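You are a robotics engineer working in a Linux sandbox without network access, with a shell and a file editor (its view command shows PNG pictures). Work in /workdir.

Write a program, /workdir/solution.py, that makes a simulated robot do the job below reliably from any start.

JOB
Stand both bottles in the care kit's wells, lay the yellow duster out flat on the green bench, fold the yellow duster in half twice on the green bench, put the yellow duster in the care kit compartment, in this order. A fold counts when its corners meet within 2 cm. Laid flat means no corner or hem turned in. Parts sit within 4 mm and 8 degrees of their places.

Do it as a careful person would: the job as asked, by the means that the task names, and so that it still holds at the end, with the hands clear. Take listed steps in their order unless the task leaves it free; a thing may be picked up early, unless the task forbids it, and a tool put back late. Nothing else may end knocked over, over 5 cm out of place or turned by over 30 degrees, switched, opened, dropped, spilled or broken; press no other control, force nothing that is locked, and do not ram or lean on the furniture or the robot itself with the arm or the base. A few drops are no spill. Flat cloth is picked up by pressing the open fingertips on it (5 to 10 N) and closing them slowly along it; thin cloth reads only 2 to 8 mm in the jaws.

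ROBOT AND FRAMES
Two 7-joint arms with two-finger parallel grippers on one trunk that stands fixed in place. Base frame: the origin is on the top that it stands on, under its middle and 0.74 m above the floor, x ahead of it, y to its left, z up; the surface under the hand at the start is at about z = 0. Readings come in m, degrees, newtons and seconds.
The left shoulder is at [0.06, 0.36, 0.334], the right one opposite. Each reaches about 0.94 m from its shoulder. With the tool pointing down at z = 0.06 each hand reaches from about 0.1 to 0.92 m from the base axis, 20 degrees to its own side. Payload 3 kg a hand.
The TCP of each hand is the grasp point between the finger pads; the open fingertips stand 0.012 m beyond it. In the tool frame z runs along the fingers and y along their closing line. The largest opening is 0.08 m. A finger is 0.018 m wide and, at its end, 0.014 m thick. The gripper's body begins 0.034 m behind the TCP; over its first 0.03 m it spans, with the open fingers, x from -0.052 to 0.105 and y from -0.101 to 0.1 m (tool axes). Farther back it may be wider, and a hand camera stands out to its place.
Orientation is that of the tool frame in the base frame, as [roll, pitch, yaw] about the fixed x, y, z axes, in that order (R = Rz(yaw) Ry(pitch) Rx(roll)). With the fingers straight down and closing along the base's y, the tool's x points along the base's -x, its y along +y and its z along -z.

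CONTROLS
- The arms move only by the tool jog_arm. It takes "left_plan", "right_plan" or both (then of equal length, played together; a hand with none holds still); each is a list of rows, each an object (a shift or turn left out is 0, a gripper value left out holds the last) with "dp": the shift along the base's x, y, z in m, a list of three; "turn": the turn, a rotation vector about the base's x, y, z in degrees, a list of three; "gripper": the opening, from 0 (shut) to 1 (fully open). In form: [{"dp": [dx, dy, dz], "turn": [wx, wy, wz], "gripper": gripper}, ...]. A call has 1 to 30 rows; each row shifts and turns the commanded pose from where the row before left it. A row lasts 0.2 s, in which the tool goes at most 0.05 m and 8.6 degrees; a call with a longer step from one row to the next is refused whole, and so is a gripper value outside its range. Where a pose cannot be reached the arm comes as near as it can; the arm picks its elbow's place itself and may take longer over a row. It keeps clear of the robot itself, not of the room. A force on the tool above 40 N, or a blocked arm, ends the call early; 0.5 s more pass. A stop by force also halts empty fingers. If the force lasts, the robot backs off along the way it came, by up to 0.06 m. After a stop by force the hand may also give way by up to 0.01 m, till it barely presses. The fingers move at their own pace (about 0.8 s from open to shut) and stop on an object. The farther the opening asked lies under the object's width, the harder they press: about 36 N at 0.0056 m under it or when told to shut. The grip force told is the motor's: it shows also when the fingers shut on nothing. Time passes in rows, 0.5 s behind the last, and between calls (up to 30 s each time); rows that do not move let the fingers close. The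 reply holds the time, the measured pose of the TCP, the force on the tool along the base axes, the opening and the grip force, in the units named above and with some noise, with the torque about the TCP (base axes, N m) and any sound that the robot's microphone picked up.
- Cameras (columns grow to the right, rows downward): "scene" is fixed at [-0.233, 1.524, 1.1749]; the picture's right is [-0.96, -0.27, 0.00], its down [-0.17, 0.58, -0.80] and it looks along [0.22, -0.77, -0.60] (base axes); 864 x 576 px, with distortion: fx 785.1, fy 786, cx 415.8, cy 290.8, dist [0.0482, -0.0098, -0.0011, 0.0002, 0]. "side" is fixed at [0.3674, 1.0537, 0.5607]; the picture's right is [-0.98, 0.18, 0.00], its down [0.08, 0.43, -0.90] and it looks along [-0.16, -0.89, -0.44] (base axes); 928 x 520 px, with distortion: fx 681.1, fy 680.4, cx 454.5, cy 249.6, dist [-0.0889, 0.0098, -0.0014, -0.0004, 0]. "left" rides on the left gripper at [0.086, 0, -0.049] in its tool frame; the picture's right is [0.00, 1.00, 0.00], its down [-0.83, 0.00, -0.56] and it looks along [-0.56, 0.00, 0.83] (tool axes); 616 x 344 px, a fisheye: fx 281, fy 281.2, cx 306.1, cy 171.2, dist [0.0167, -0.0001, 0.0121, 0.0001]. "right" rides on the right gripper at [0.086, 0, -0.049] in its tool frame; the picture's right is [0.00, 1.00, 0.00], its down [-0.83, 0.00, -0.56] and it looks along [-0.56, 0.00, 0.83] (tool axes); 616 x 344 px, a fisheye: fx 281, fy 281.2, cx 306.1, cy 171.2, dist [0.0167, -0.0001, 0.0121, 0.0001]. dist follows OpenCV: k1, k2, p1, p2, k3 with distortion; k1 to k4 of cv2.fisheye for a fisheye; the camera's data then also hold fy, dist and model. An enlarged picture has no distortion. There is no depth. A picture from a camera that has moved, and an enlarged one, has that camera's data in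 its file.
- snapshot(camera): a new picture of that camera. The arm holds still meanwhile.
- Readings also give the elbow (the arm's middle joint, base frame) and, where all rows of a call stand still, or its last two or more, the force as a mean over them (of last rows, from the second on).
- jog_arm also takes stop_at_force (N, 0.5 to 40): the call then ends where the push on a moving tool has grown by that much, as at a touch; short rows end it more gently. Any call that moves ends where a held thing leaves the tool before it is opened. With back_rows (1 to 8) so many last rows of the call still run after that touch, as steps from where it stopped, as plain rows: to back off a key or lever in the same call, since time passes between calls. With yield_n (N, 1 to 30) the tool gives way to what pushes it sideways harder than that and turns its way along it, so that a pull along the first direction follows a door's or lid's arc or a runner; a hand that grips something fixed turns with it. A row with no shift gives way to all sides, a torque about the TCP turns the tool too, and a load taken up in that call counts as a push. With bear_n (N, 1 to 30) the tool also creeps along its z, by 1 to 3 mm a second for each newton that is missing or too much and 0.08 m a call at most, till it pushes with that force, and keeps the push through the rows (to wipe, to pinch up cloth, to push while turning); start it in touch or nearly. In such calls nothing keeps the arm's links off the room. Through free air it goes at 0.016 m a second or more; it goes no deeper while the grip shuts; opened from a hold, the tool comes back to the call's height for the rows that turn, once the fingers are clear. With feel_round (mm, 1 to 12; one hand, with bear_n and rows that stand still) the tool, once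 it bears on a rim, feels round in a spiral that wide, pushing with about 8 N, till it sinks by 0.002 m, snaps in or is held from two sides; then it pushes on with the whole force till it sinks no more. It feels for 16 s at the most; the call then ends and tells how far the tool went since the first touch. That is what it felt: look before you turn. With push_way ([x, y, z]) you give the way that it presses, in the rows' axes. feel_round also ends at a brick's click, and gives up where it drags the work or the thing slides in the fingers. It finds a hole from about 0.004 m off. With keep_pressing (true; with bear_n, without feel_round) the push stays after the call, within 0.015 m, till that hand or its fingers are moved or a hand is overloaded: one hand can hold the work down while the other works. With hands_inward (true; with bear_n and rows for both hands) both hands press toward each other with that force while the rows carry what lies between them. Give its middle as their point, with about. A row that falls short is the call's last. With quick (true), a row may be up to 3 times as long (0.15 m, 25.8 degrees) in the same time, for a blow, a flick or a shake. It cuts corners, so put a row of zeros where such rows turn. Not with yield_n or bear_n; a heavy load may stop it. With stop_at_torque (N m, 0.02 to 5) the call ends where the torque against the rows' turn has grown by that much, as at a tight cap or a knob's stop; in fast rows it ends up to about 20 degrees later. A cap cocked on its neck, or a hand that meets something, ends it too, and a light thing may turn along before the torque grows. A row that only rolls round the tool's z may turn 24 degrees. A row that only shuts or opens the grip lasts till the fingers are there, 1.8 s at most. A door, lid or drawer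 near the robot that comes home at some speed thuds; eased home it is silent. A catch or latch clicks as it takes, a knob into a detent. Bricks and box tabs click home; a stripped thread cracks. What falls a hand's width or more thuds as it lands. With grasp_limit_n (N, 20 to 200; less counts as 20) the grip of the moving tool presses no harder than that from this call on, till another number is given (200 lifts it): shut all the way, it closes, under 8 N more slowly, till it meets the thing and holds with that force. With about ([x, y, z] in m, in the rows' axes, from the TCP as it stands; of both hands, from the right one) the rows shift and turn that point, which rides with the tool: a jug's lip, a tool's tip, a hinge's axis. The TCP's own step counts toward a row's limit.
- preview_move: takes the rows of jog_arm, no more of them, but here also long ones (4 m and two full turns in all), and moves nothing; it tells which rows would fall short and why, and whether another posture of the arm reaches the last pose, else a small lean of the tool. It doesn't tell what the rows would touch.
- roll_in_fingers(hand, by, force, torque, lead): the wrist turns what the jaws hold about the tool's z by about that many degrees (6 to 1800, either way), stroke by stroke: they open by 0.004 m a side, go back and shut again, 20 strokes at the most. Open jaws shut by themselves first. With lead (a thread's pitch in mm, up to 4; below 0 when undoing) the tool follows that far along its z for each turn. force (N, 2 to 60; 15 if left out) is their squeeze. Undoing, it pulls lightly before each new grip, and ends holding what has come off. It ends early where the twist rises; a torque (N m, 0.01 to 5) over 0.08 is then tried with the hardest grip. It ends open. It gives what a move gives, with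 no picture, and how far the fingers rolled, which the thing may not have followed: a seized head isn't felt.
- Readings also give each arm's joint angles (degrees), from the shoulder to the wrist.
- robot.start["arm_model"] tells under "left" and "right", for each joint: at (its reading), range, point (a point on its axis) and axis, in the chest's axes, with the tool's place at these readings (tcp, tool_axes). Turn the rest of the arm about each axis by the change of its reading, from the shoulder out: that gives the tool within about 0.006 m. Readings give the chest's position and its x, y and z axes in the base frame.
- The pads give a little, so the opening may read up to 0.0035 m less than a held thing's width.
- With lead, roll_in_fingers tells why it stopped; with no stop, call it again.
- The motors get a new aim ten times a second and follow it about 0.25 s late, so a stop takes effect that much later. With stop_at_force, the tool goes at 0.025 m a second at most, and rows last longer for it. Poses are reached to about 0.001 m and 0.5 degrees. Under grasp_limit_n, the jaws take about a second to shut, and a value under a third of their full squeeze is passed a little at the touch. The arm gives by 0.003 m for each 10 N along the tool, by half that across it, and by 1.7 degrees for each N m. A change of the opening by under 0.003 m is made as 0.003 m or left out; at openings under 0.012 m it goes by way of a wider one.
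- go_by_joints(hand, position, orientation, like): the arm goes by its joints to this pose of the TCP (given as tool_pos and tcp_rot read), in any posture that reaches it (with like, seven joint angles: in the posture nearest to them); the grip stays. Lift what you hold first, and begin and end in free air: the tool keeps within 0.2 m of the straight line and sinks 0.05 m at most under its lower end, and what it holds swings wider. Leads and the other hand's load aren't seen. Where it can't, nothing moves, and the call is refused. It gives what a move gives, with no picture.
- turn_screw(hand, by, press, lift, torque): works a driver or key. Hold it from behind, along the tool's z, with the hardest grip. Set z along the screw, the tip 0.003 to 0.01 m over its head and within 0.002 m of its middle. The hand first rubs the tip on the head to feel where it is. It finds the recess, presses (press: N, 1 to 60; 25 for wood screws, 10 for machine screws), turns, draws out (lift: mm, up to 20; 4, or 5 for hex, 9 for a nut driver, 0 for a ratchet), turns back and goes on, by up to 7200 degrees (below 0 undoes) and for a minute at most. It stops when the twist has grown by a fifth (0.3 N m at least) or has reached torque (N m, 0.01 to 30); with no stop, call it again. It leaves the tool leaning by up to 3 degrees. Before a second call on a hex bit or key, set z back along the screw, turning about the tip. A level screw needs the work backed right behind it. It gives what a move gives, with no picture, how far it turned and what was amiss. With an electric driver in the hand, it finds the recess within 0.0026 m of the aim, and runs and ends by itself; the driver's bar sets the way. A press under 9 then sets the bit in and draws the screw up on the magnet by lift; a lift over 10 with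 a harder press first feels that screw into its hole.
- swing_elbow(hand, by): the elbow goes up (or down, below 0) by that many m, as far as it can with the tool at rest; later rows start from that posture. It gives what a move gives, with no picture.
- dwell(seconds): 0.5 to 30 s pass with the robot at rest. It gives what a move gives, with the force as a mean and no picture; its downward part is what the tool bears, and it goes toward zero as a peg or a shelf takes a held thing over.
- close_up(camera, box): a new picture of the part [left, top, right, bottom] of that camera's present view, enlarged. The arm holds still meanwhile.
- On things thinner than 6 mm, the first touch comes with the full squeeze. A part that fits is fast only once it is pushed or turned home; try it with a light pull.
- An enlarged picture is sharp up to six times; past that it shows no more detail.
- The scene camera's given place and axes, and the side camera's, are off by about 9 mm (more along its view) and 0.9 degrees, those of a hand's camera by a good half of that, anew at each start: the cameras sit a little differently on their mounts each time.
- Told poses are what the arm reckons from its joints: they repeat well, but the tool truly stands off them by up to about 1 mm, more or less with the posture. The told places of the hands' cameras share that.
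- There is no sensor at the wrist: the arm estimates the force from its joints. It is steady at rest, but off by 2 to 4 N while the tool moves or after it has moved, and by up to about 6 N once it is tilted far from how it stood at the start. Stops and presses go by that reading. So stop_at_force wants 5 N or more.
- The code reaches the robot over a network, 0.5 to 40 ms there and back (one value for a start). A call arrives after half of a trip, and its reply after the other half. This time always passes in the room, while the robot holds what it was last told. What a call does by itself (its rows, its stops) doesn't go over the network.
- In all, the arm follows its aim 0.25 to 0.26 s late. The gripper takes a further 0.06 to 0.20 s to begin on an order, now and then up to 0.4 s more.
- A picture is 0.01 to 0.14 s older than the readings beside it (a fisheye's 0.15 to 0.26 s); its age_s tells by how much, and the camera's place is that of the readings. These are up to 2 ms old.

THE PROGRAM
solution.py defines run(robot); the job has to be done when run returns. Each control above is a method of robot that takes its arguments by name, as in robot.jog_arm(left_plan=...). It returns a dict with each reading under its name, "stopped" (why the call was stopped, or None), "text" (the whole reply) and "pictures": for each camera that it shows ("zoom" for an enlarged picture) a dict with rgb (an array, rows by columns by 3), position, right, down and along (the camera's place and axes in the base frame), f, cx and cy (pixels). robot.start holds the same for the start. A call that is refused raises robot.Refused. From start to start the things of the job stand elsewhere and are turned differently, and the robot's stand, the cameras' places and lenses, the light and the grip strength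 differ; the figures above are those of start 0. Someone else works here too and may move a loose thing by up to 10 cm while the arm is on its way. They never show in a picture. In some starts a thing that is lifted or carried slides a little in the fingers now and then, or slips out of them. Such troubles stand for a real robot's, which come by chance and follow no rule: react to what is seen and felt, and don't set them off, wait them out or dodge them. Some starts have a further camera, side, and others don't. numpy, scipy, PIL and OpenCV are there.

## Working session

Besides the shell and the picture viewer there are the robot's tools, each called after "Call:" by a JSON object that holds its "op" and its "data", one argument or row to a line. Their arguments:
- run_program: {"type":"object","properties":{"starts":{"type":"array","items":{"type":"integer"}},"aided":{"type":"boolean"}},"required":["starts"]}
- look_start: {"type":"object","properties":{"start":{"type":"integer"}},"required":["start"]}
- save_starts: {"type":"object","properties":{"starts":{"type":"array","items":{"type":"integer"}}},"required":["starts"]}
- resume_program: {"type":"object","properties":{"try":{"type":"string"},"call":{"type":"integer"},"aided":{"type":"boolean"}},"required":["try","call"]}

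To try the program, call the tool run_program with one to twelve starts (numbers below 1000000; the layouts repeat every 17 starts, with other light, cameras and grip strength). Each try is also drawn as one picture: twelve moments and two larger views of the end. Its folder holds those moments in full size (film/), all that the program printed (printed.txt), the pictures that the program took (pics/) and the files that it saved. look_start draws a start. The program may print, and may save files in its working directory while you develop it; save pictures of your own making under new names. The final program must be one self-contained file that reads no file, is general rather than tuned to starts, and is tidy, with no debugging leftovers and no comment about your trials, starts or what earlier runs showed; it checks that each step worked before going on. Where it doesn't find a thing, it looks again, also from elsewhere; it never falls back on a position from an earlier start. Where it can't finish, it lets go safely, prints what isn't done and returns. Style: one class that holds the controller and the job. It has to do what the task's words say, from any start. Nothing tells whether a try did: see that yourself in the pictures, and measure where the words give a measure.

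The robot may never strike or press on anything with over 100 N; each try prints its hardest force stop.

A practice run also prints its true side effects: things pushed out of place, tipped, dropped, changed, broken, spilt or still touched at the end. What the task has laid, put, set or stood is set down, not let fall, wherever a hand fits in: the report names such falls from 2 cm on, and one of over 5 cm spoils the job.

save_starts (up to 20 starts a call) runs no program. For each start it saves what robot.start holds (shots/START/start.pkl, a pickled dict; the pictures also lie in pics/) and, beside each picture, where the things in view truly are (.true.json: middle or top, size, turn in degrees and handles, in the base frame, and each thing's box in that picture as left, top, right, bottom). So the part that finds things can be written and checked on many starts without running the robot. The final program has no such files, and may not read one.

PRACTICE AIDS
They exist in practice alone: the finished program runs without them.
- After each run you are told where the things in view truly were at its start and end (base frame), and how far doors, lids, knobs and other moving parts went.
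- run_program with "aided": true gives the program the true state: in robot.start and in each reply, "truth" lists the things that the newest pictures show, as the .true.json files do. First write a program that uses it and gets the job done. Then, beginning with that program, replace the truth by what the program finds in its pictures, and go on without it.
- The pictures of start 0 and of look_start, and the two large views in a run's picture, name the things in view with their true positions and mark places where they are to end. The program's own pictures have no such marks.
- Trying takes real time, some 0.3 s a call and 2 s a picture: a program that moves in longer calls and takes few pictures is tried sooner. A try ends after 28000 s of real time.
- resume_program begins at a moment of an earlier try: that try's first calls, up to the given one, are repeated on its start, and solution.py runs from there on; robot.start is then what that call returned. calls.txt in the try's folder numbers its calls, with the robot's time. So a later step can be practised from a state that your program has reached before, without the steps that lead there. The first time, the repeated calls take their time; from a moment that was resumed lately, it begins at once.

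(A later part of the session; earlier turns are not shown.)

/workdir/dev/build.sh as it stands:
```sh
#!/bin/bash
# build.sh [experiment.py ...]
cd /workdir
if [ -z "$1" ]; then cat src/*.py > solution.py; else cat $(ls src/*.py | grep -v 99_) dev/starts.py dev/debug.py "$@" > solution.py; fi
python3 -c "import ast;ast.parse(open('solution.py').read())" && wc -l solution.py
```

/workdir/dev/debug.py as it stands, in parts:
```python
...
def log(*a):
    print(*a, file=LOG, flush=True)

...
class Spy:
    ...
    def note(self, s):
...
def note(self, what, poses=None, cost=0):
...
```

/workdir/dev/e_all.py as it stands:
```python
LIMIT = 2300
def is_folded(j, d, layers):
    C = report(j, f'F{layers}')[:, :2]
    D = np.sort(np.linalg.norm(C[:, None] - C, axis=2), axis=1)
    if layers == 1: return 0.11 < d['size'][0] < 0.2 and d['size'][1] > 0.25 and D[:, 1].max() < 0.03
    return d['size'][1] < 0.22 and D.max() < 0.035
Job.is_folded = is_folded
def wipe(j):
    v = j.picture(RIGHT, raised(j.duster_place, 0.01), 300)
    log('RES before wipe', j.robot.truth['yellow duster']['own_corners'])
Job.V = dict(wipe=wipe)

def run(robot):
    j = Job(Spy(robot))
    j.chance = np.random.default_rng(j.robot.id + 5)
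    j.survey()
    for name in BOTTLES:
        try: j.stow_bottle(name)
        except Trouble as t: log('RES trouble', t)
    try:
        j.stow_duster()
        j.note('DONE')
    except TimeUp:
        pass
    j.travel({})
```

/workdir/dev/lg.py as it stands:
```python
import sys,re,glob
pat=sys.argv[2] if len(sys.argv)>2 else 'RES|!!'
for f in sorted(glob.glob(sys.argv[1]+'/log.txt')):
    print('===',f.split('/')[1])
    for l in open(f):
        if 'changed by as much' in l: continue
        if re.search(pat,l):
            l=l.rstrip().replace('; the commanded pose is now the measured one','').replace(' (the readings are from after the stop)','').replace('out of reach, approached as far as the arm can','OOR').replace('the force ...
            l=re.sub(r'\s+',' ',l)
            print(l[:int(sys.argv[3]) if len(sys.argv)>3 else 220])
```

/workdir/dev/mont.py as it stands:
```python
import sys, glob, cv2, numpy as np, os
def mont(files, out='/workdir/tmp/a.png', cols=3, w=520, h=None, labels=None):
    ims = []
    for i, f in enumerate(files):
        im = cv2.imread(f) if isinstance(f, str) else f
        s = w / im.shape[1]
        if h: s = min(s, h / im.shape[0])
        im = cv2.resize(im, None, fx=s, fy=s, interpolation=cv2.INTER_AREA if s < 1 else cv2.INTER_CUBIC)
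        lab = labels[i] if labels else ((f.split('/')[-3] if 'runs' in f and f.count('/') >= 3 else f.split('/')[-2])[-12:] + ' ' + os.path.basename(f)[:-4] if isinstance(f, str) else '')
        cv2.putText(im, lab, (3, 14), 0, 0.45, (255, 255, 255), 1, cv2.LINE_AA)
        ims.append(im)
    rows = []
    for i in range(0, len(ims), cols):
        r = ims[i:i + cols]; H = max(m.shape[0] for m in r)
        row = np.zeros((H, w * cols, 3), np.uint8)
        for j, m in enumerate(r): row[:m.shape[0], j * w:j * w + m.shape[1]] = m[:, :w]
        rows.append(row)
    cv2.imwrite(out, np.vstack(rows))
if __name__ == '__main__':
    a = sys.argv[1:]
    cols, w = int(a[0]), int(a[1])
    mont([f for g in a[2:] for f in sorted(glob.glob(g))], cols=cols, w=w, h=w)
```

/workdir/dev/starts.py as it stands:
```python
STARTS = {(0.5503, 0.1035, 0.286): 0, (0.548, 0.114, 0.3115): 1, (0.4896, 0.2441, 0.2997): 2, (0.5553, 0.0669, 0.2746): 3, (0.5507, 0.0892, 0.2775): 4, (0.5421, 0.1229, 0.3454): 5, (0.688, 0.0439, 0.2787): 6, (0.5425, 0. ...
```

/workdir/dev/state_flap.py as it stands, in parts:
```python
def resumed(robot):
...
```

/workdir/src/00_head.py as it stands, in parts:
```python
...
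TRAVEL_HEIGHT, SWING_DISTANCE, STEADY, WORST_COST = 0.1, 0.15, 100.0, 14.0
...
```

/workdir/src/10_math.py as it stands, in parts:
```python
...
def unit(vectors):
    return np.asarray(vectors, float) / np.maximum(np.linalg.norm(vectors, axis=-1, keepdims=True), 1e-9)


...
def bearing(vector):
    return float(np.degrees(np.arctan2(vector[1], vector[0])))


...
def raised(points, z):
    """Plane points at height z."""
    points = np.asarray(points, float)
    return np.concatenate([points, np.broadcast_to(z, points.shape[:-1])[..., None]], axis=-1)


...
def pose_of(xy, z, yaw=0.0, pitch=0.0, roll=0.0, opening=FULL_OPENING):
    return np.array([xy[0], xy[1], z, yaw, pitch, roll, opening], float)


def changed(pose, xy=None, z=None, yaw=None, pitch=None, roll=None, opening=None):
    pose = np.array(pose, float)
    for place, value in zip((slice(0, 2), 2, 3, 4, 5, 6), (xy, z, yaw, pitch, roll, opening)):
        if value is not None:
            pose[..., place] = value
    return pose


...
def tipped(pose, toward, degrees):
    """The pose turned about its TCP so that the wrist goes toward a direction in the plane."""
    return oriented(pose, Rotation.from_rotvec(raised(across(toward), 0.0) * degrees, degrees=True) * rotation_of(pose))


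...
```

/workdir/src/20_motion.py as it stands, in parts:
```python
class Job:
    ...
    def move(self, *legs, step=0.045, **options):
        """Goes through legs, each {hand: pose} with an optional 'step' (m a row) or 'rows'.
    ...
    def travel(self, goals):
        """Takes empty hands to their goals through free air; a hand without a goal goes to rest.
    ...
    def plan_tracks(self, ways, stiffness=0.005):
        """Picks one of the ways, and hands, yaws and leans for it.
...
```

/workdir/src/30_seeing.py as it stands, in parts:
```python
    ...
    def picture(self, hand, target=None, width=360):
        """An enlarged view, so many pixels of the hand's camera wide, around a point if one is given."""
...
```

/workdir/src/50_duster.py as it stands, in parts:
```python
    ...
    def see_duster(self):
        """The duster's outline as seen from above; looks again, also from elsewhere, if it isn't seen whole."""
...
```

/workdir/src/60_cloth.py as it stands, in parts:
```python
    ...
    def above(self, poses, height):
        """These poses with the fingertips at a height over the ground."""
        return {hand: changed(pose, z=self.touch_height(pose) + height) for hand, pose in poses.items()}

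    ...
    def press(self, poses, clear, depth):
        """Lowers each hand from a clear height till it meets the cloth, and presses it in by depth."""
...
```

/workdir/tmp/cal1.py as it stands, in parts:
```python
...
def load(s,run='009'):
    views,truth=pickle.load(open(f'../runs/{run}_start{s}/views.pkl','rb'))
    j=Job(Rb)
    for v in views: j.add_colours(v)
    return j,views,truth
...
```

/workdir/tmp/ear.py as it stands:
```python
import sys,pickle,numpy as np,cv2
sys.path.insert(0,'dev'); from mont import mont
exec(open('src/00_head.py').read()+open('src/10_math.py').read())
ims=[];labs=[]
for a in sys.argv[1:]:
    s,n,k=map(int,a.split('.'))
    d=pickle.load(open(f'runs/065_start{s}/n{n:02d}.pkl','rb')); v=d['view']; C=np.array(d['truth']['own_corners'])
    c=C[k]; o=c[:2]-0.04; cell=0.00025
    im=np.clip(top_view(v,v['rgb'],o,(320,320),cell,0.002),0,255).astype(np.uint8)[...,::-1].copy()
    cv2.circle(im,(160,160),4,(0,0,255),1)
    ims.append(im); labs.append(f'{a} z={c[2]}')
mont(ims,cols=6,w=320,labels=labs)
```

```bash
cd /workdir; python3 tmp/ear.py 0.9.1 0.10.1 0.11.1 0.12.1 2.16.1 2.17.1 2.18.1 2.20.1 3.6.1 3.26.1 3.27.1 3.24.0 4.10.1 5.14.3 5.14.0 15.12.3 9.21.1 9.22.1 12.13.1 12.17.2 0.8.2 0.6.2 2.5.2 6.8.1
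```

```text
(no output)
```

View /workdir/tmp/a.png

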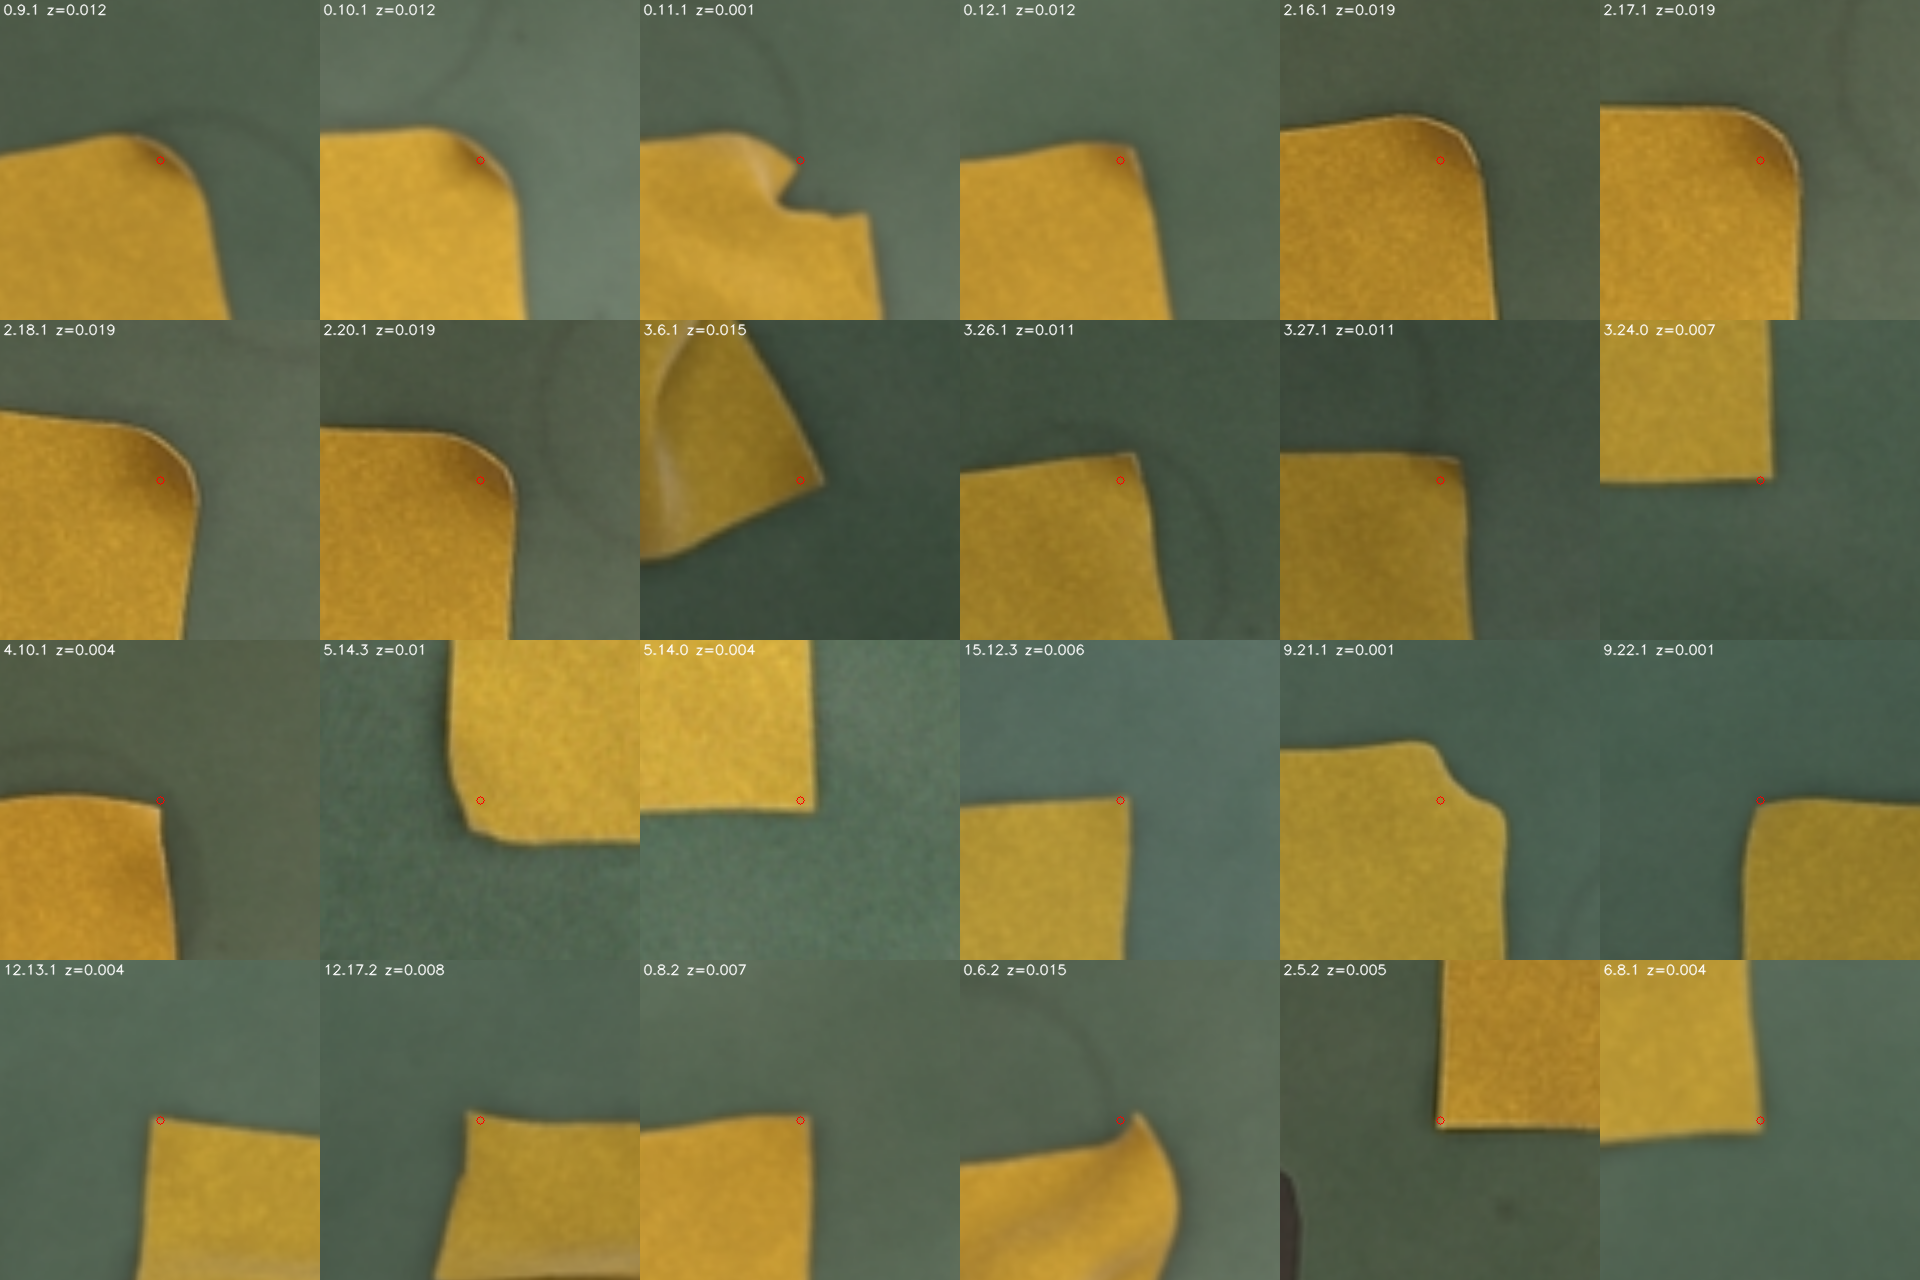

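```bash
cd /workdir; grep "RES note" runs/065_start0/log.txt | head -16; python3 dev/mkstate.py runs/065_start0/n12.pkl; cp dev/state.py dev/state_ear.py; cat dev/e_tmp.py; python3 - <<'E'
import pickle
d=pickle.load(open('/workdir/runs/065_start0/n12.pkl','rb')); print(d['truth'], d['aim'])
E
```

```text
RES note 1 hang 4.0 0.148 0.15 call 41 rt 104
RES note 2 hang 1.0 0.354 0.33 call 56 rt 197
RES note 3 hem 4.5 0.492 0.46 call 69 rt 258
RES note 4 corners 7.1 0.694 0.64 call 101 rt 409
RES note 5 hem 7.1 0.725 0.67 call 130 rt 500
RES note 6 tug 5.5 0.979 0.9 call 154 rt 615
RES note 7 tug 8.0 1.052 0.97 call 167 rt 650
RES note 8 corners 7.0 1.077 0.99 call 181 rt 690
RES note 9 tug 26.3 0.871 0.8 call 214 rt 835
RES note 10 frame 9.2 1.02 0.93 call 227 rt 879
RES note 11 tug 12.8 0.877 0.8 call 251 rt 976
RES note 12 fold1 4.6 1.07 0.97 call 261 rt 1017
RES note 13 F1 0 0.557 0.51 call 284 rt 1130
RES note 14 fold2 4.8 0.557 0.51 call 284 rt 1130
RES note 15 F2 0 0.291 0.28 call 321 rt 1296
RES note 16 slide 7 0.291 0.28 call 324 rt 1304
call 261 3544
def run(robot):
    j = resumed(robot)
    for h in HANDS:
        j.aim[h] = changed(j.aim[h], yaw=-90 * SIDE[h], opening=0.03)
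        j.aim[h] = j.measured(h)
    j.duster_place = np.array([0.35, 0.04])
    forward, crease = unit(np.array([-0.318, 0.015])), np.array([0, 1.0])
    open_end, crease_end = np.array([0.2645, -0.038]), np.array([0.271, 0.12])
    for end, aside in ((open_end, 0.031), (crease_end, -0.035)):
        j.turn_out(end + aside * unit(crease_end - open_end) - 0.11 * forward, forward)
    packet = j.see_duster()
    if j.is_folded(packet, 2):
        log('RES put', j.put_away(packet, crease - forward))
    j.travel({})
{'name': 'yellow duster', 'centre': [0.328, 0.024, 0.001], 'corners': [[0.165, 0.153, 0.012], [0.18, -0.134, 0.002], [0.493, -0.117, 0.001], [0.471, 0.197, 0.002]], 'top_z': 0.014, 'own_corners': [[0.471, 0.197, 0.002], [0.165, 0.153, 0.012], [0.18, -0.134, 0.002], [0.493, -0.117, 0.001]], 'lies_open': 0.97} {'left': array([ 0.42776233,  0.0435    ,  0.37797895,  0.        , 26.        ,
        0.        ,  0.08      ]), 'right': array([ 0.5 , -0.37,  0.3 ,  0.  , 10.  ,  0.  ,  0.08])}
```

```bash
cd /workdir; cat > dev/e_tmp.py <<'E'
def iron(j, point, outward, depth, seconds):
    anchor = point - 0.052 * outward
    openings = np.linspace(0.014, 0.034, 4)
    track = np.array([pose_of(anchor + outward * (opening / 2 + 0.007), 0.018, bearing(outward) - 90, opening=opening) for opening in openings[[0, -1]]])
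    cost, _, legs = j.plan_tracks([(0, [track], [0])], STEADY)
    log('RES iron', cost, legs[0])
    if j.travel(j.above(legs[0], 0.04)):
        (hand, pose), = j.press(legs[0], 0.018, 0.001).items()
        j.move(*({hand: tipped(changed(pose, pose[:2] + outward * (opening - openings[0]) / 2, opening=opening), outward,
                                  -np.degrees(0.0008 / (opening + 0.014)))} for opening in openings), {'rows': 2})
        if depth:
            j.move({hand: changed(j.aim[hand], z=j.aim[hand][2] - depth, roll=0), 'step': 0.002}, {'rows': 2})
            j.state = j.robot.dwell(seconds=seconds)
            log('RES force', j.state[hand + '_wrist_force'])
        j.move({hand: changed(j.aim[hand], z=TRAVEL_HEIGHT)})
        v = j.picture(hand, raised(point, 0.0), 200)
        log('RES after', depth, seconds, j.robot.truth['yellow duster']['own_corners'])

def run(robot):
    j = resumed(robot)
    j.duster = j.see_duster()
    point, outward = np.array([0.158, 0.16]), unit(np.array([0.165 - 0.493, 0.153 + 0.117]))
    for depth, seconds in ((0, 0), (0.003, 1), (0.007, 3), (0.007, 25)):
        iron(j, point, outward, depth, seconds)
    j.state = j.robot.dwell(seconds=20)
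    j.see_duster(); j.note('end')
    log('RES end', j.robot.truth['yellow duster']['own_corners'])
E
dev/build.sh dev/state_ear.py dev/e_all.py dev/e_tmp.py
```

```text
1806 solution.py
```

Call:
{"op": "resume_program", "data": {
  "try": "065_start0",
  "call": 261,
  "aided": true
}}

```text
start 0: the program ran to its end; ended at 573 s after 44 calls; force stops 8, the hardest at 44 N; side effects: none; picture: runs/066_start0/film.png
truly, at the start (base frame, m): wooden care kit middle [0.361, -0.444, 0.015], turned 8.0 degrees; white polish bottle middle [0.601, -0.467, 0.057], turned -153.0 degrees; yellow oil bottle middle [0.651, -0.308, 0.049], turned -116.0 degrees; yellow duster middle [0.328, 0.271, 0.024], its own corners [[0.287, 0.256, 0.001], [0.364, 0.195, 0.001], [0.307, 0.247, 0.004], [0.271, 0.355, 0.001]], 15% lying open; green bench top [0.338, -0.09, 0.0], turned 90.0 degrees; care kit compartment top [0.33, -0.448, 0.005], turned 8.0 degrees; small enamel tin middle [0.675, 0.3, 0.036], turned -120.0 degrees; hand brush middle [0.67, -0.11, 0.039], turned -86.0 degrees; wood stain tin middle [0.66, 0.41, 0.059], turned -80.0 degrees
truly, at the end (base frame, m): wooden care kit middle [0.361, -0.444, 0.015], turned 8.0 degrees; white polish bottle middle [0.453, -0.383, 0.062], turned -153.0 degrees; yellow oil bottle middle [0.466, -0.478, 0.054], turned -116.0 degrees; yellow duster middle [0.429, 0.155, 0.011], its own corners [[0.52, 0.046, 0.001], [0.507, 0.207, 0.018], [0.285, 0.225, 0.001], [0.46, 0.194, 0.001]], 34% lying open; green bench top [0.338, -0.09, 0.0], turned 90.0 degrees; care kit compartment top [0.329, -0.448, 0.005], turned 8.0 degrees; hand brush middle [0.67, -0.11, 0.039], turned -86.0 degrees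; small enamel tin middle [0.675, 0.3, 0.036], turned -120.0 degrees
```

```bash
cd /workdir; python3 dev/lg.py 'runs/066_*' 'RES|!!' 220; ls runs/066*/pics
```

```text
=== 066_start0
RES iron 1.3088073666065476 {'right': ([ 0.187, 0.136, 0.018, 50.54 , 10. , 0. , 0.014])}
RES after 0 0 [[0.52, 0.046, 0.001], [0.507, 0.207, 0.018], [0.285, 0.225, 0.001], [0.46, 0.194, 0.001]]
RES iron 1.3088073666065476 {'right': ([ 0.187, 0.136, 0.018, 50.54 , 10. , 0. , 0.014])}
RES force [1.5, -2.7, 6.2]
RES after 0.003 1 [[0.52, 0.046, 0.001], [0.507, 0.207, 0.018], [0.285, 0.225, 0.001], [0.46, 0.194, 0.001]]
RES iron 1.3088073666065476 {'right': ([ 0.187, 0.136, 0.018, 50.54 , 10. , 0. , 0.014])}
RES force [-1.6, -6.6, 17.2]
RES after 0.007 3 [[0.52, 0.046, 0.001], [0.507, 0.207, 0.018], [0.285, 0.225, 0.001], [0.46, 0.194, 0.001]]
RES iron 1.3088073666065476 {'right': ([ 0.187, 0.136, 0.018, 50.54 , 10. , 0. , 0.014])}
RES force [-1.1, -7.2, 17.8]
RES after 0.007 25 [[0.52, 0.046, 0.001], [0.507, 0.207, 0.018], [0.285, 0.225, 0.001], [0.46, 0.194, 0.001]]
RES note 1 end 0 0.363 0.34 call 44 rt 101
RES end [[0.52, 0.046, 0.001], [0.507, 0.207, 0.018], [0.285, 0.225, 0.001], [0.46, 0.194, 0.001]]
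301_zoom.json
301_zoom.png
303_zoom.json
303_zoom.png
312_zoom.json
312_zoom.png
323_zoom.json
323_zoom.png
332_zoom.json
332_zoom.png
343_zoom.json
343_zoom.png
348_zoom.json
348_zoom.png
```

```bash
cd /workdir; python3 dev/mont.py 7 270 'runs/065_start9/n0[4-9].jpg' 'runs/065_start9/n[12]*.jpg' 'runs/065_start0/n0[4-9].jpg' 'runs/065_start0/n1[0-2].jpg' 'runs/065_start7/n0[4-9].jpg'; for s in 9 0 7; do grep -E "RES (inset|note)" runs/065_start$s/log.txt | awk '{if($2=="inset") i=$3; else printf "%s:%s(%s) ", $3,$4,i}'; echo; done
```

```text
1:hang(0.012) 2:hem(0.028) 3:hem(0.012) 4:hem(0.028) 5:tug(0.028) 6:corners(0.028) 7:frame(0.028) 8:frame(0.012) 9:corners(0.012) 10:frame(0.012) 11:corners(0.028) 12:frame(0.012) 13:frame(0.028) 14:frame(0.012) 15:corners(0.028) 16:frame(0.028) 17:corners(0.012) 18:corners(0.028) 19:tug(0.028) 20:corners(0.012) 21:corners(0.012) 22:tug(0.012) 23:tug(0.012) 
1:hang(0.028) 2:hang(0.012) 3:hem(0.012) 4:corners(0.012) 5:hem(0.012) 6:tug(0.012) 7:tug(0.012) 8:corners(0.028) 9:tug(0.028) 10:frame(0.028) 11:tug(0.028) 12:fold1(0.028) 13:F1(0.028) 14:fold2(0.028) 15:F2(0.028) 16:slide(0.028) 17:F2(0.028) 18:drag(0.028) 19:F2(0.028) 20:slide(0.028) 21:F2(0.028) 22:slide(0.028) 23:F2(0.028) 24:slide(0.028) 25:F2(0.028) 26:slide(0.028) 27:F2(0.028) 28:DONE(0.028) 
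1:hang(0.028) 2:hang(0.012) 3:tips(0.028) 4:hem(0.012) 5:tug(0.012) 6:tug(0.012) 7:frame(0.028) 8:tug(0.028) 9:fold1(0.028) 10:F1(0.028) 11:fold2(0.028) 12:F2(0.028) 13:hang(0.012) 14:hang(0.012) 15:hem(0.028) 16:hem(0.028) 17:tug(0.028) 18:frame(0.012) 19:frame(0.028) 20:frame(0.012) 21:corners(0.028) 22:hang(0.012) 23:hang(0.028) 24:tips(0.028) 
```

View /workdir/tmp/a.png

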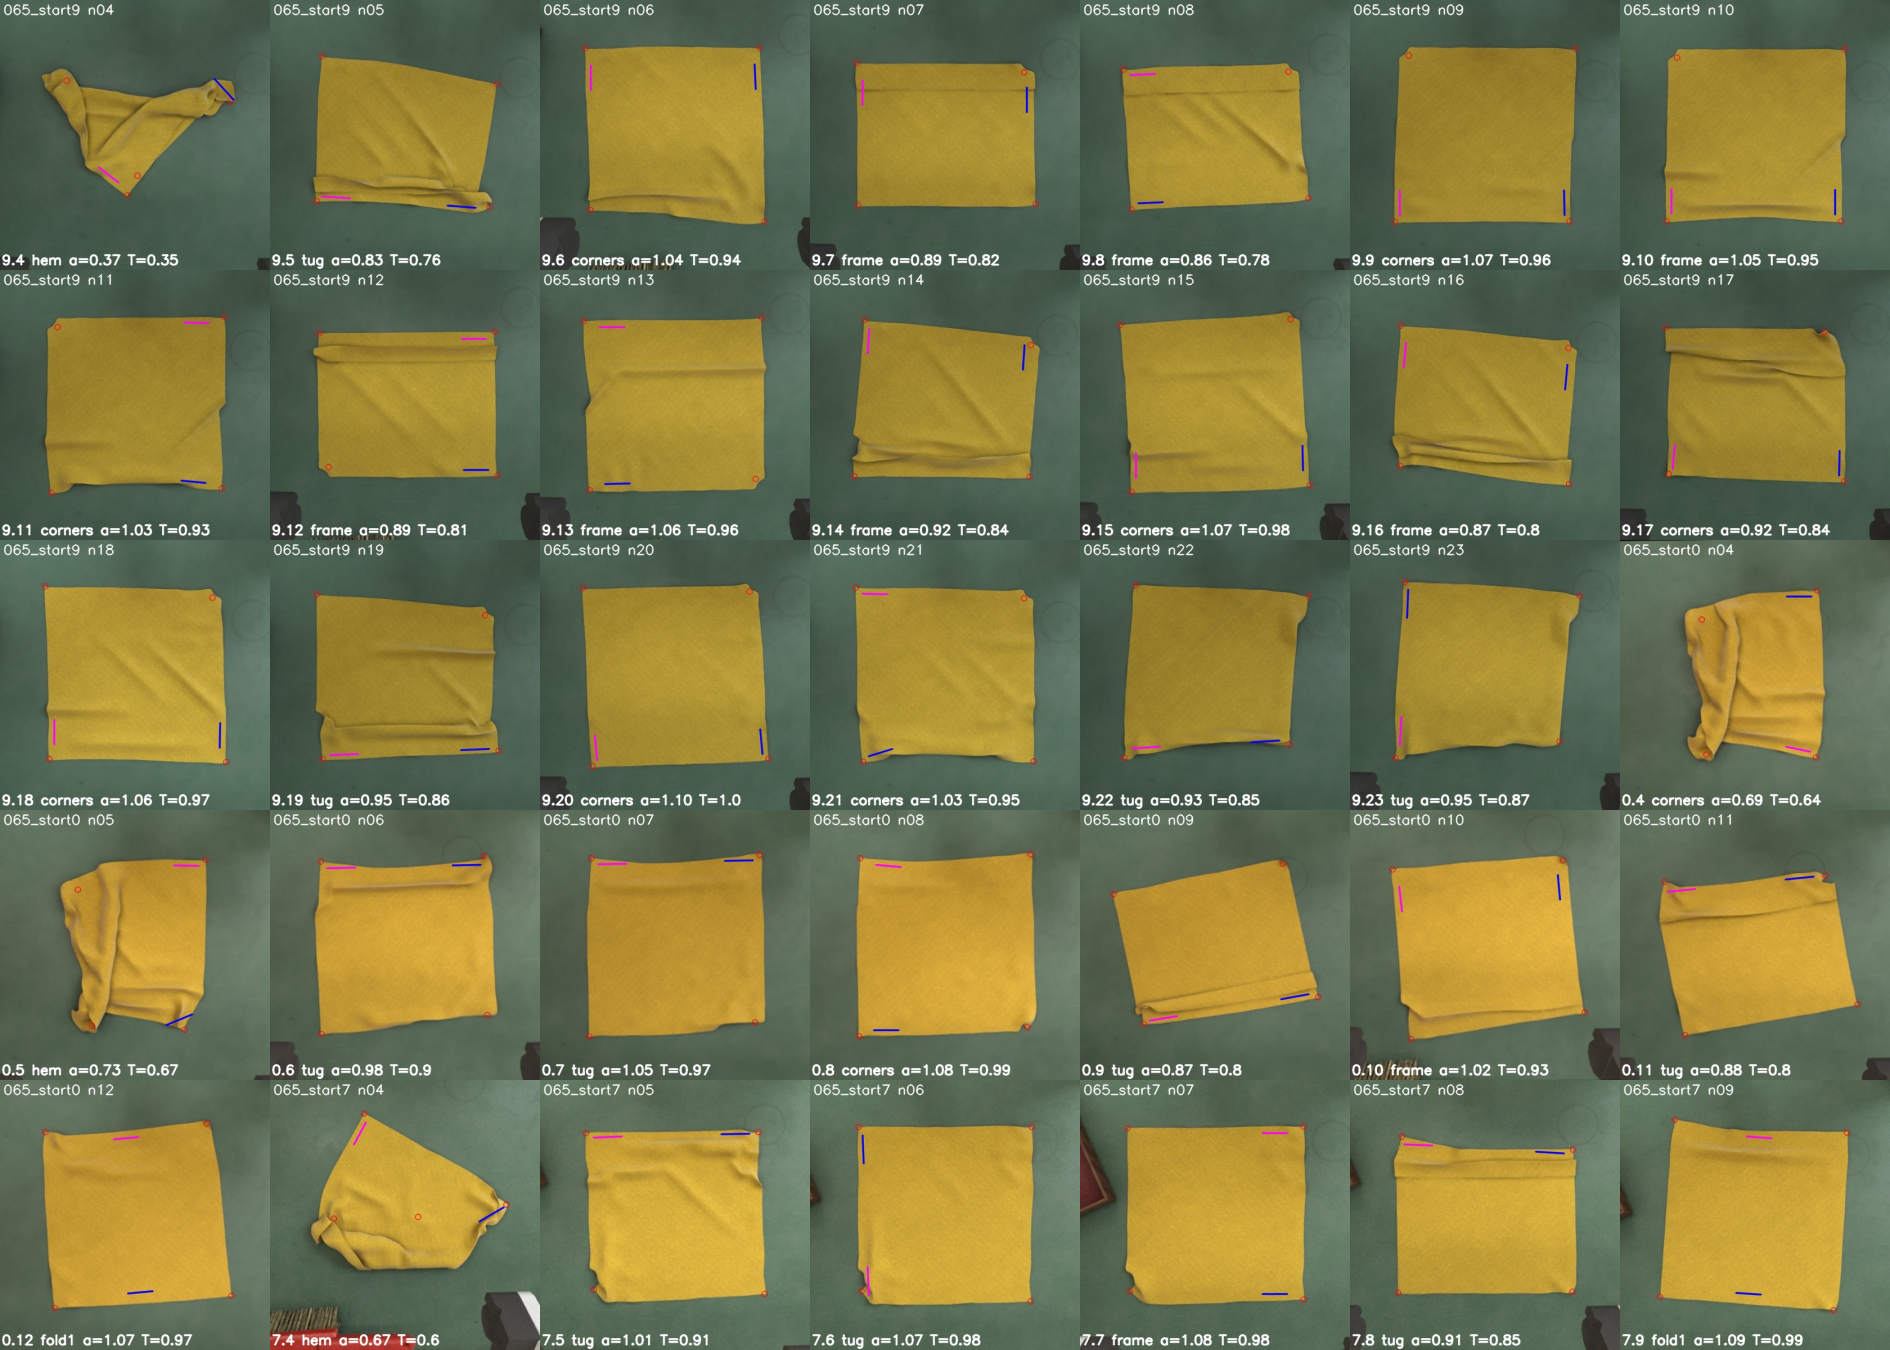

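```bash
cd /workdir; python3 dev/mont.py 8 240 'runs/065_start1/n*.jpg' 'runs/065_start15/n0*.jpg' 'runs/065_start15/n1[5-9].jpg' 'runs/065_start15/n2*.jpg'
```

```text
(no output)
```

View /workdir/tmp/a.png

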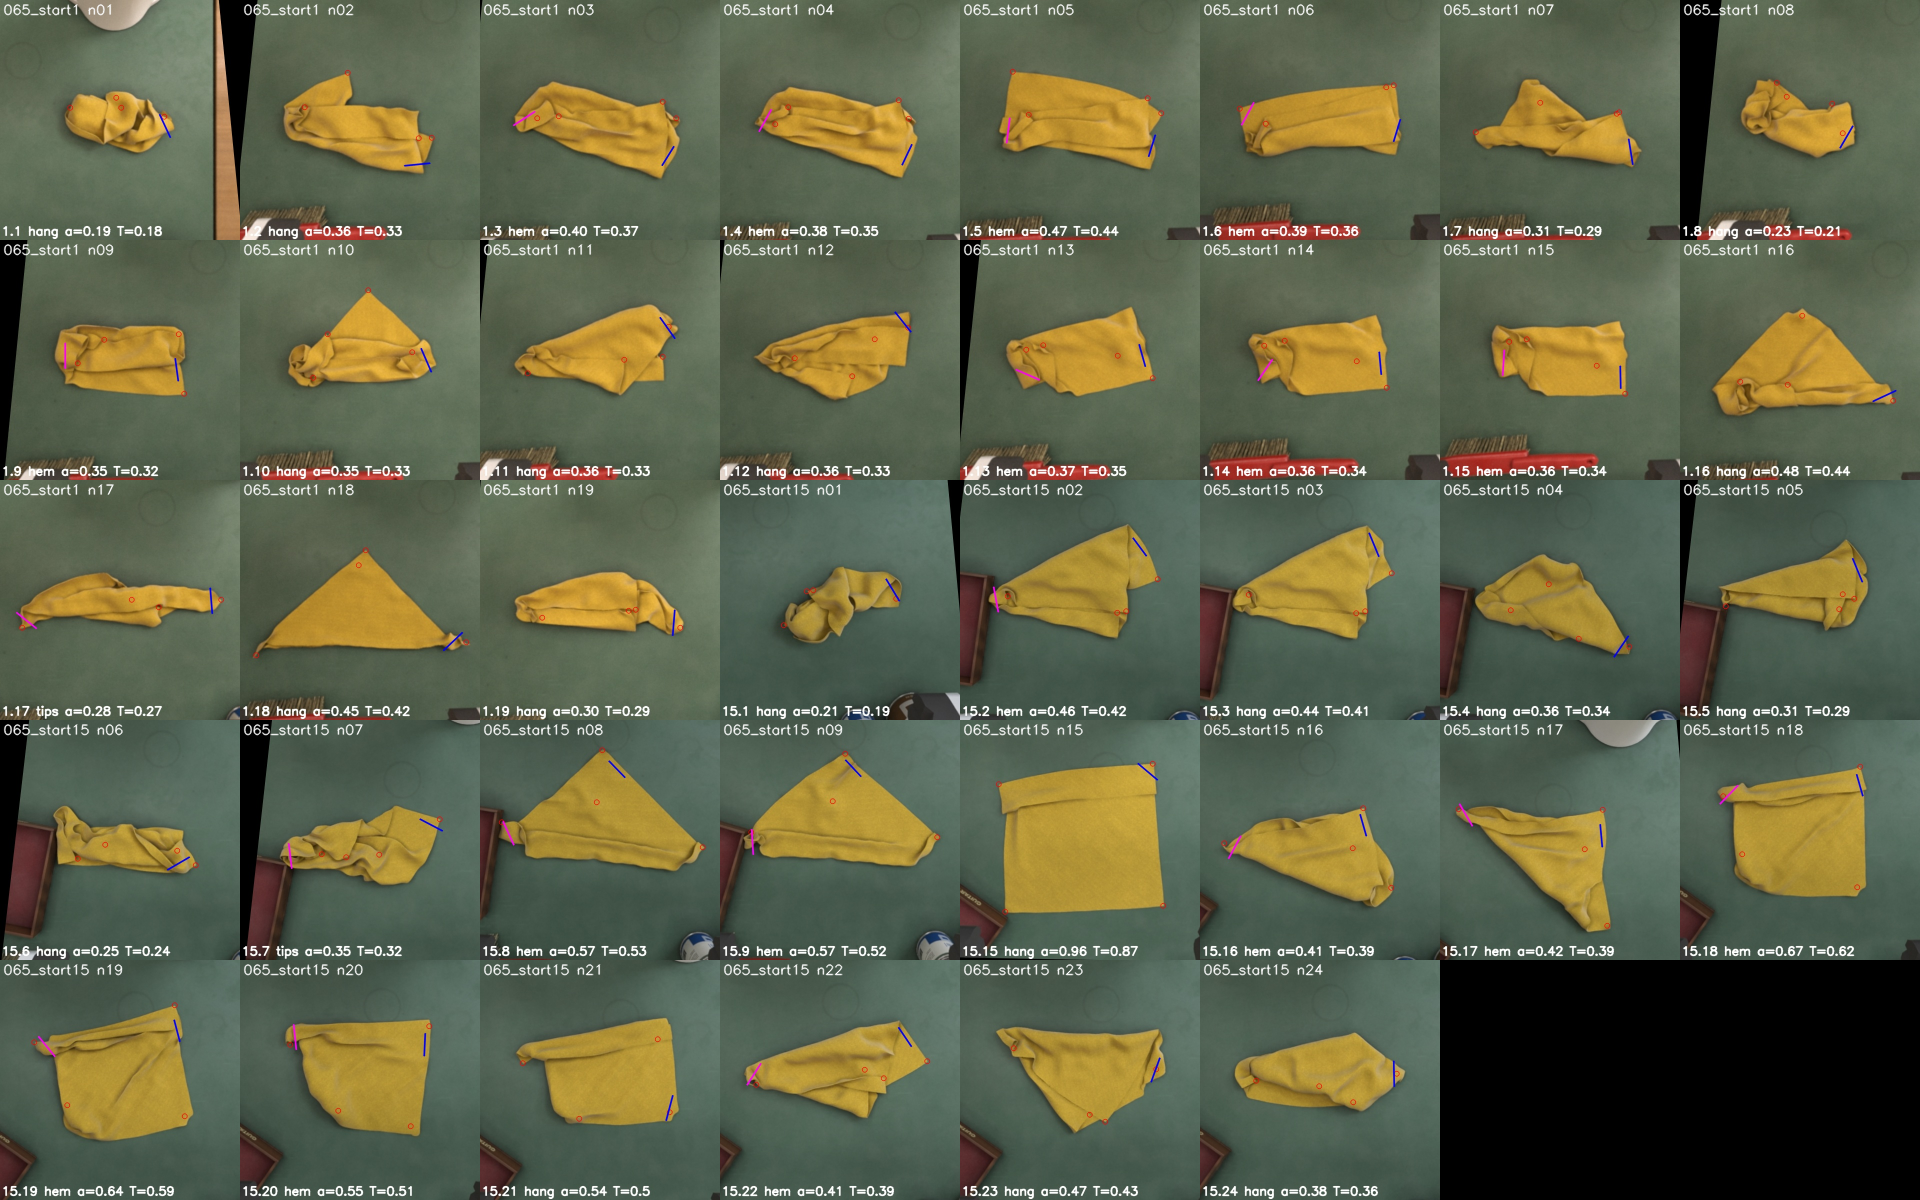

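View /workdir/runs/066_start0/n01.jpg

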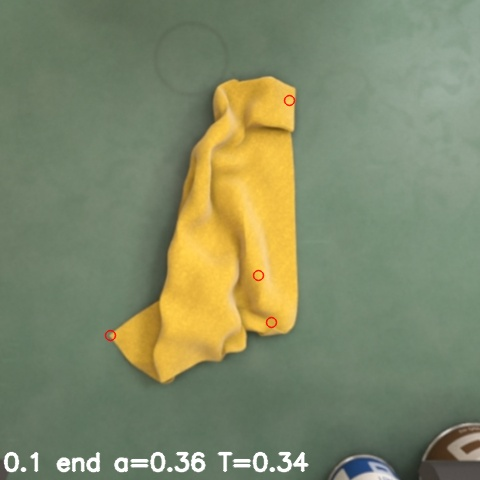

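```bash
cd /workdir; cat dev/e_study_turn.py | head -120; cat dev/e_study_land.py | head -60
```

```text
def variant():
    import os, re
    return int(re.search(r'(\d+)_start', os.getcwd()).group(1)) if re.search(r'(\d+)_start', os.getcwd()) else 0

def side(j, tag, save=True, hands=(RIGHT,), width=150, z=None):
    j.peeks = getattr(j, 'peeks', 0) + 1
    j.move({h: j.aim[h] for h in HANDS}, {'rows': 1})
    for hand in hands:
        p = j.measured(hand); q = p[:3].copy(); q[2] = q[2] - 0.012 if z is None else z
        v = j.picture(hand, q, width)
        if save: cv2.imwrite(f'g{j.peeks:03d}{hand[0]}_{tag}.jpg', v['rgb'][..., ::-1])
    p = j.measured(RIGHT)
    C = np.array(j.robot.truth['yellow duster']['own_corners'])
    D = np.linalg.norm(C[:, None] - C, axis=2).max()
    log('RES side', tag, np.round((C - [p[0], p[1], 0]) * 1000).astype(int).tolist(), round(D * 1000), p[:3], [j.state[h + '_opening'] for h in HANDS], round(time.time() - j.robot.t0))
    return C

def run(robot):
    j = resumed(robot); j.peeking = False
    V = [dict(w=0.048, inset=0.008, roll=0), dict(w=0.048, inset=0.003, roll=2), dict(w=0.022, inset=-0.001, roll=6)][0]
    log('RES variant', V)
    d = j.see_duster()
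    C = np.array(j.robot.truth['yellow duster']['own_corners'])
    O = d['outline']; f = d['frame']; y1 = np.sort(f[:, 1])[2:].mean()
    far, near = C[C[:, 0] < 0.4], C[C[:, 0] > 0.4]
    log('RES corners', near, far, f)
    F = np.array([-1.0, 0]); w = V['w']
    band = O[(O[:, 1] > y1 - 0.035) & (O[:, 1] < y1 - 0.01)]
    ends = {RIGHT: np.array([near[:, 0].max() + 0.001, near[:, 1].max() + 0.011]), LEFT: np.array([band[:, 0].max() - 0.001, y1 - 0.024])}
    goal = {RIGHT: np.array([far[:, 0].mean(), far[:, 1].mean() + 0.011]), LEFT: np.array([band[:, 0].min() + 0.002, y1 - 0.024])}
    up = {h: pose_of(ends[h] + F * (w / 2 + V['inset']), 0.014, -90 * SIDE[h], -18, 0, w) for h in HANDS}
    poses = {h: tipped(p, -F, V['roll']) for h, p in up.items()}
    j.travel(j.above(poses, 0.05))
    pressed = j.press(poses, 0.016, 0.002)
    def closing(share):
        return {h: changed(p, xy=p[:2] + F * w / 2 * share, opening=w * (1 - share)) for h, p in pressed.items()}
    j.move(closing(0.25), closing(0.5), closing(0.7), closing(1), {'rows': 2})
    up = {h: changed(p, xy=p[:2] + F * w / 2) for h, p in up.items()}
    def at(dx, z, tip, opening=0.0):
        return {h: tipped(changed(p, xy=goal[h] + F * dx, z=z, opening=opening), F, tip) for h, p in up.items()}
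    j.move(at(-0.255, 0.05, 0), step=0.012)
    j.move(at(-0.22, 0.09, 0), at(-0.16, 0.11, -15), at(-0.11, 0.085, -22), at(-0.08, 0.055, -25), at(-0.076, 0.045, -25), step=0.025)
    j.move(at(-0.07, 0.045, -25, 0.018), at(-0.062, 0.043, -20, 0.03), {'rows': 1}, at(-0.07, 0.1, -20, 0.03))
    C = side(j, 'up', hands=HANDS, width=160, z=0.01)
    tipx = max(C[0, 0], C[3, 0])
    for y in (C[0, 1] + 0.025, y1 - 0.035):
        def spread(opening, z):
            roll = np.degrees(np.arcsin(0.0008 / (opening + 0.014)))
            return {RIGHT: tipped(pose_of((tipx + 0.03 - opening / 2, y), z, 90, 0, 0, opening), F, -roll)}
        j.travel(spread(0.008, 0.05))
        z = j.press(spread(0.008, 0.03), 0.016, 0.002)[RIGHT][2]
        side(j, 'anchor', width=200)
        for part in ((0.016, 0.024, 0.032), (0.04, 0.048), (0.056, 0.064), (0.072, 0.08)):
            j.move(*(spread(o, z) for o in part), {'rows': 1})
            log('RES force', [(j.state[h + '_wrist_force'], j.state[h + '_torque']) for h in HANDS])
            side(j, 'wipe', width=260)
        j.move(spread(0.08, 0.05))
    j.duster_place = np.array([0.33, 0.035])
    j.see_duster()
    report(j, 'F2')
def variant():
    import os, re
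    return int(re.search(r'(\d+)_start', os.getcwd()).group(1)) if re.search(r'(\d+)_start', os.getcwd()) else 0

def side(j, tag, save=True, hand=RIGHT, width=300, back=0.0):
    j.peeks = getattr(j, 'peeks', 0) + 1
    j.move({h: j.aim[h] for h in HANDS})
    p = j.measured(hand); q = p[:3].copy(); q[2] = 0.025; q[0] -= back; q[1] -= 0.015
    v = j.picture(hand, q, width)
    if save: cv2.imwrite(f'g{j.peeks:03d}_{tag}.jpg', v['rgb'][..., ::-1])
    C = np.array(j.robot.truth['yellow duster']['own_corners'])
    D = np.linalg.norm(C[:, None] - C, axis=2).max()
    log('RES side', tag, np.round((C - [p[0], p[1], 0]) * 1000).astype(int).tolist(), round(D * 1000), p[:3], [j.state[h + '_opening'] for h in HANDS], round(time.time() - j.robot.t0))

def run(robot):
    j = resumed(robot); j.peeking = False
    d = j.see_duster()
    inset, w, O = 0.025, 0.074, {LEFT: 0.005, RIGHT: 0.007}
    f = d['frame']; x = f[:, 0].mean(); y0, y1 = np.sort(f[:, 1])[:2].mean(), np.sort(f[:, 1])[2:].mean(); L = d['size'][1]
    poses = {LEFT: pose_of((x, y1 - 0.016), 0.014, -90, -18, 0, w), RIGHT: pose_of((x, y0 + inset), 0.014, 90, -18, 0, w)}
    j.hover(j.above(poses, 0.05))
    pressed = j.press(poses, 0.016, 0.003)
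    j.move({h: changed(p, opening=O[h]) for h, p in pressed.items()}, {'rows': 4})
    side(j, 'pinched', False)
    Lh = (L - w) / 2 + 0.016
    F = np.array([1.0, 0])
    def at(dx, z, tip=27, tilt=0.0, dy=0.0):
        shrink = 0.5 * (0.122 - np.sqrt(0.122 ** 2 - tilt ** 2))
        return {h: tipped(changed(p, xy=p[:2] + [dx, dy - SIDE[h] * shrink], z=z + (tilt if h == RIGHT else 0) - min(tilt, 0), opening=O[h]), F, tip) for h, p in poses.items()}
    j.move(at(0, 0.04, 5), at(-0.005, 0.09, 15), at(-0.03, Lh + 0.02, 27), {**at(-0.15, Lh + 0.02, 27), 'step': 0.02}, at(-0.15, Lh + 0.012, 27), step=0.012)
    side(j, 'hang', width=200)
    for dx, dz in ((-0.11, 0.002), (-0.07, -0.007), (-0.035, -0.014), (-0.005, -0.024), (0.025, -0.048)):
        j.move(at(dx, Lh + dz), step=0.02); side(j, f'z{round(dz*1000)}', width=200, back=0.02)
    j.move(at(0.065, 0.048), {**at(0.078, 0.038), 'step': 0.01}, step=0.024); side(j, 'laid', back=0.08)
    for name, tilt, step in (('tilt15', 0.015, 0.024), ('tilt30', 0.03, 0.024), ('tilt-15', -0.015, 0.024), ('tilt45', 0.045, 0.024), ('tilt30fast', 0.03, 0.045), ('plain', 0, 0.024)):
        j.move(at(0.03, 0.1), at(-0.04, Lh + 0.025), at(-0.15, Lh + 0.025, tilt=tilt), at(-0.15, Lh + 0.012, tilt=tilt), {'rows': 2}, step=0.03)
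        side(j, name + '_hang', False)
        low = Lh - 0.018 - abs(tilt)
        j.move(at(-0.015, low, tilt=tilt), at(0.02, low - 0.027, tilt=tilt * 0.7), at(0.065, 0.048), {**at(0.078, 0.038), 'step': 0.01}, step=step)
        side(j, name, back=0.08)
```

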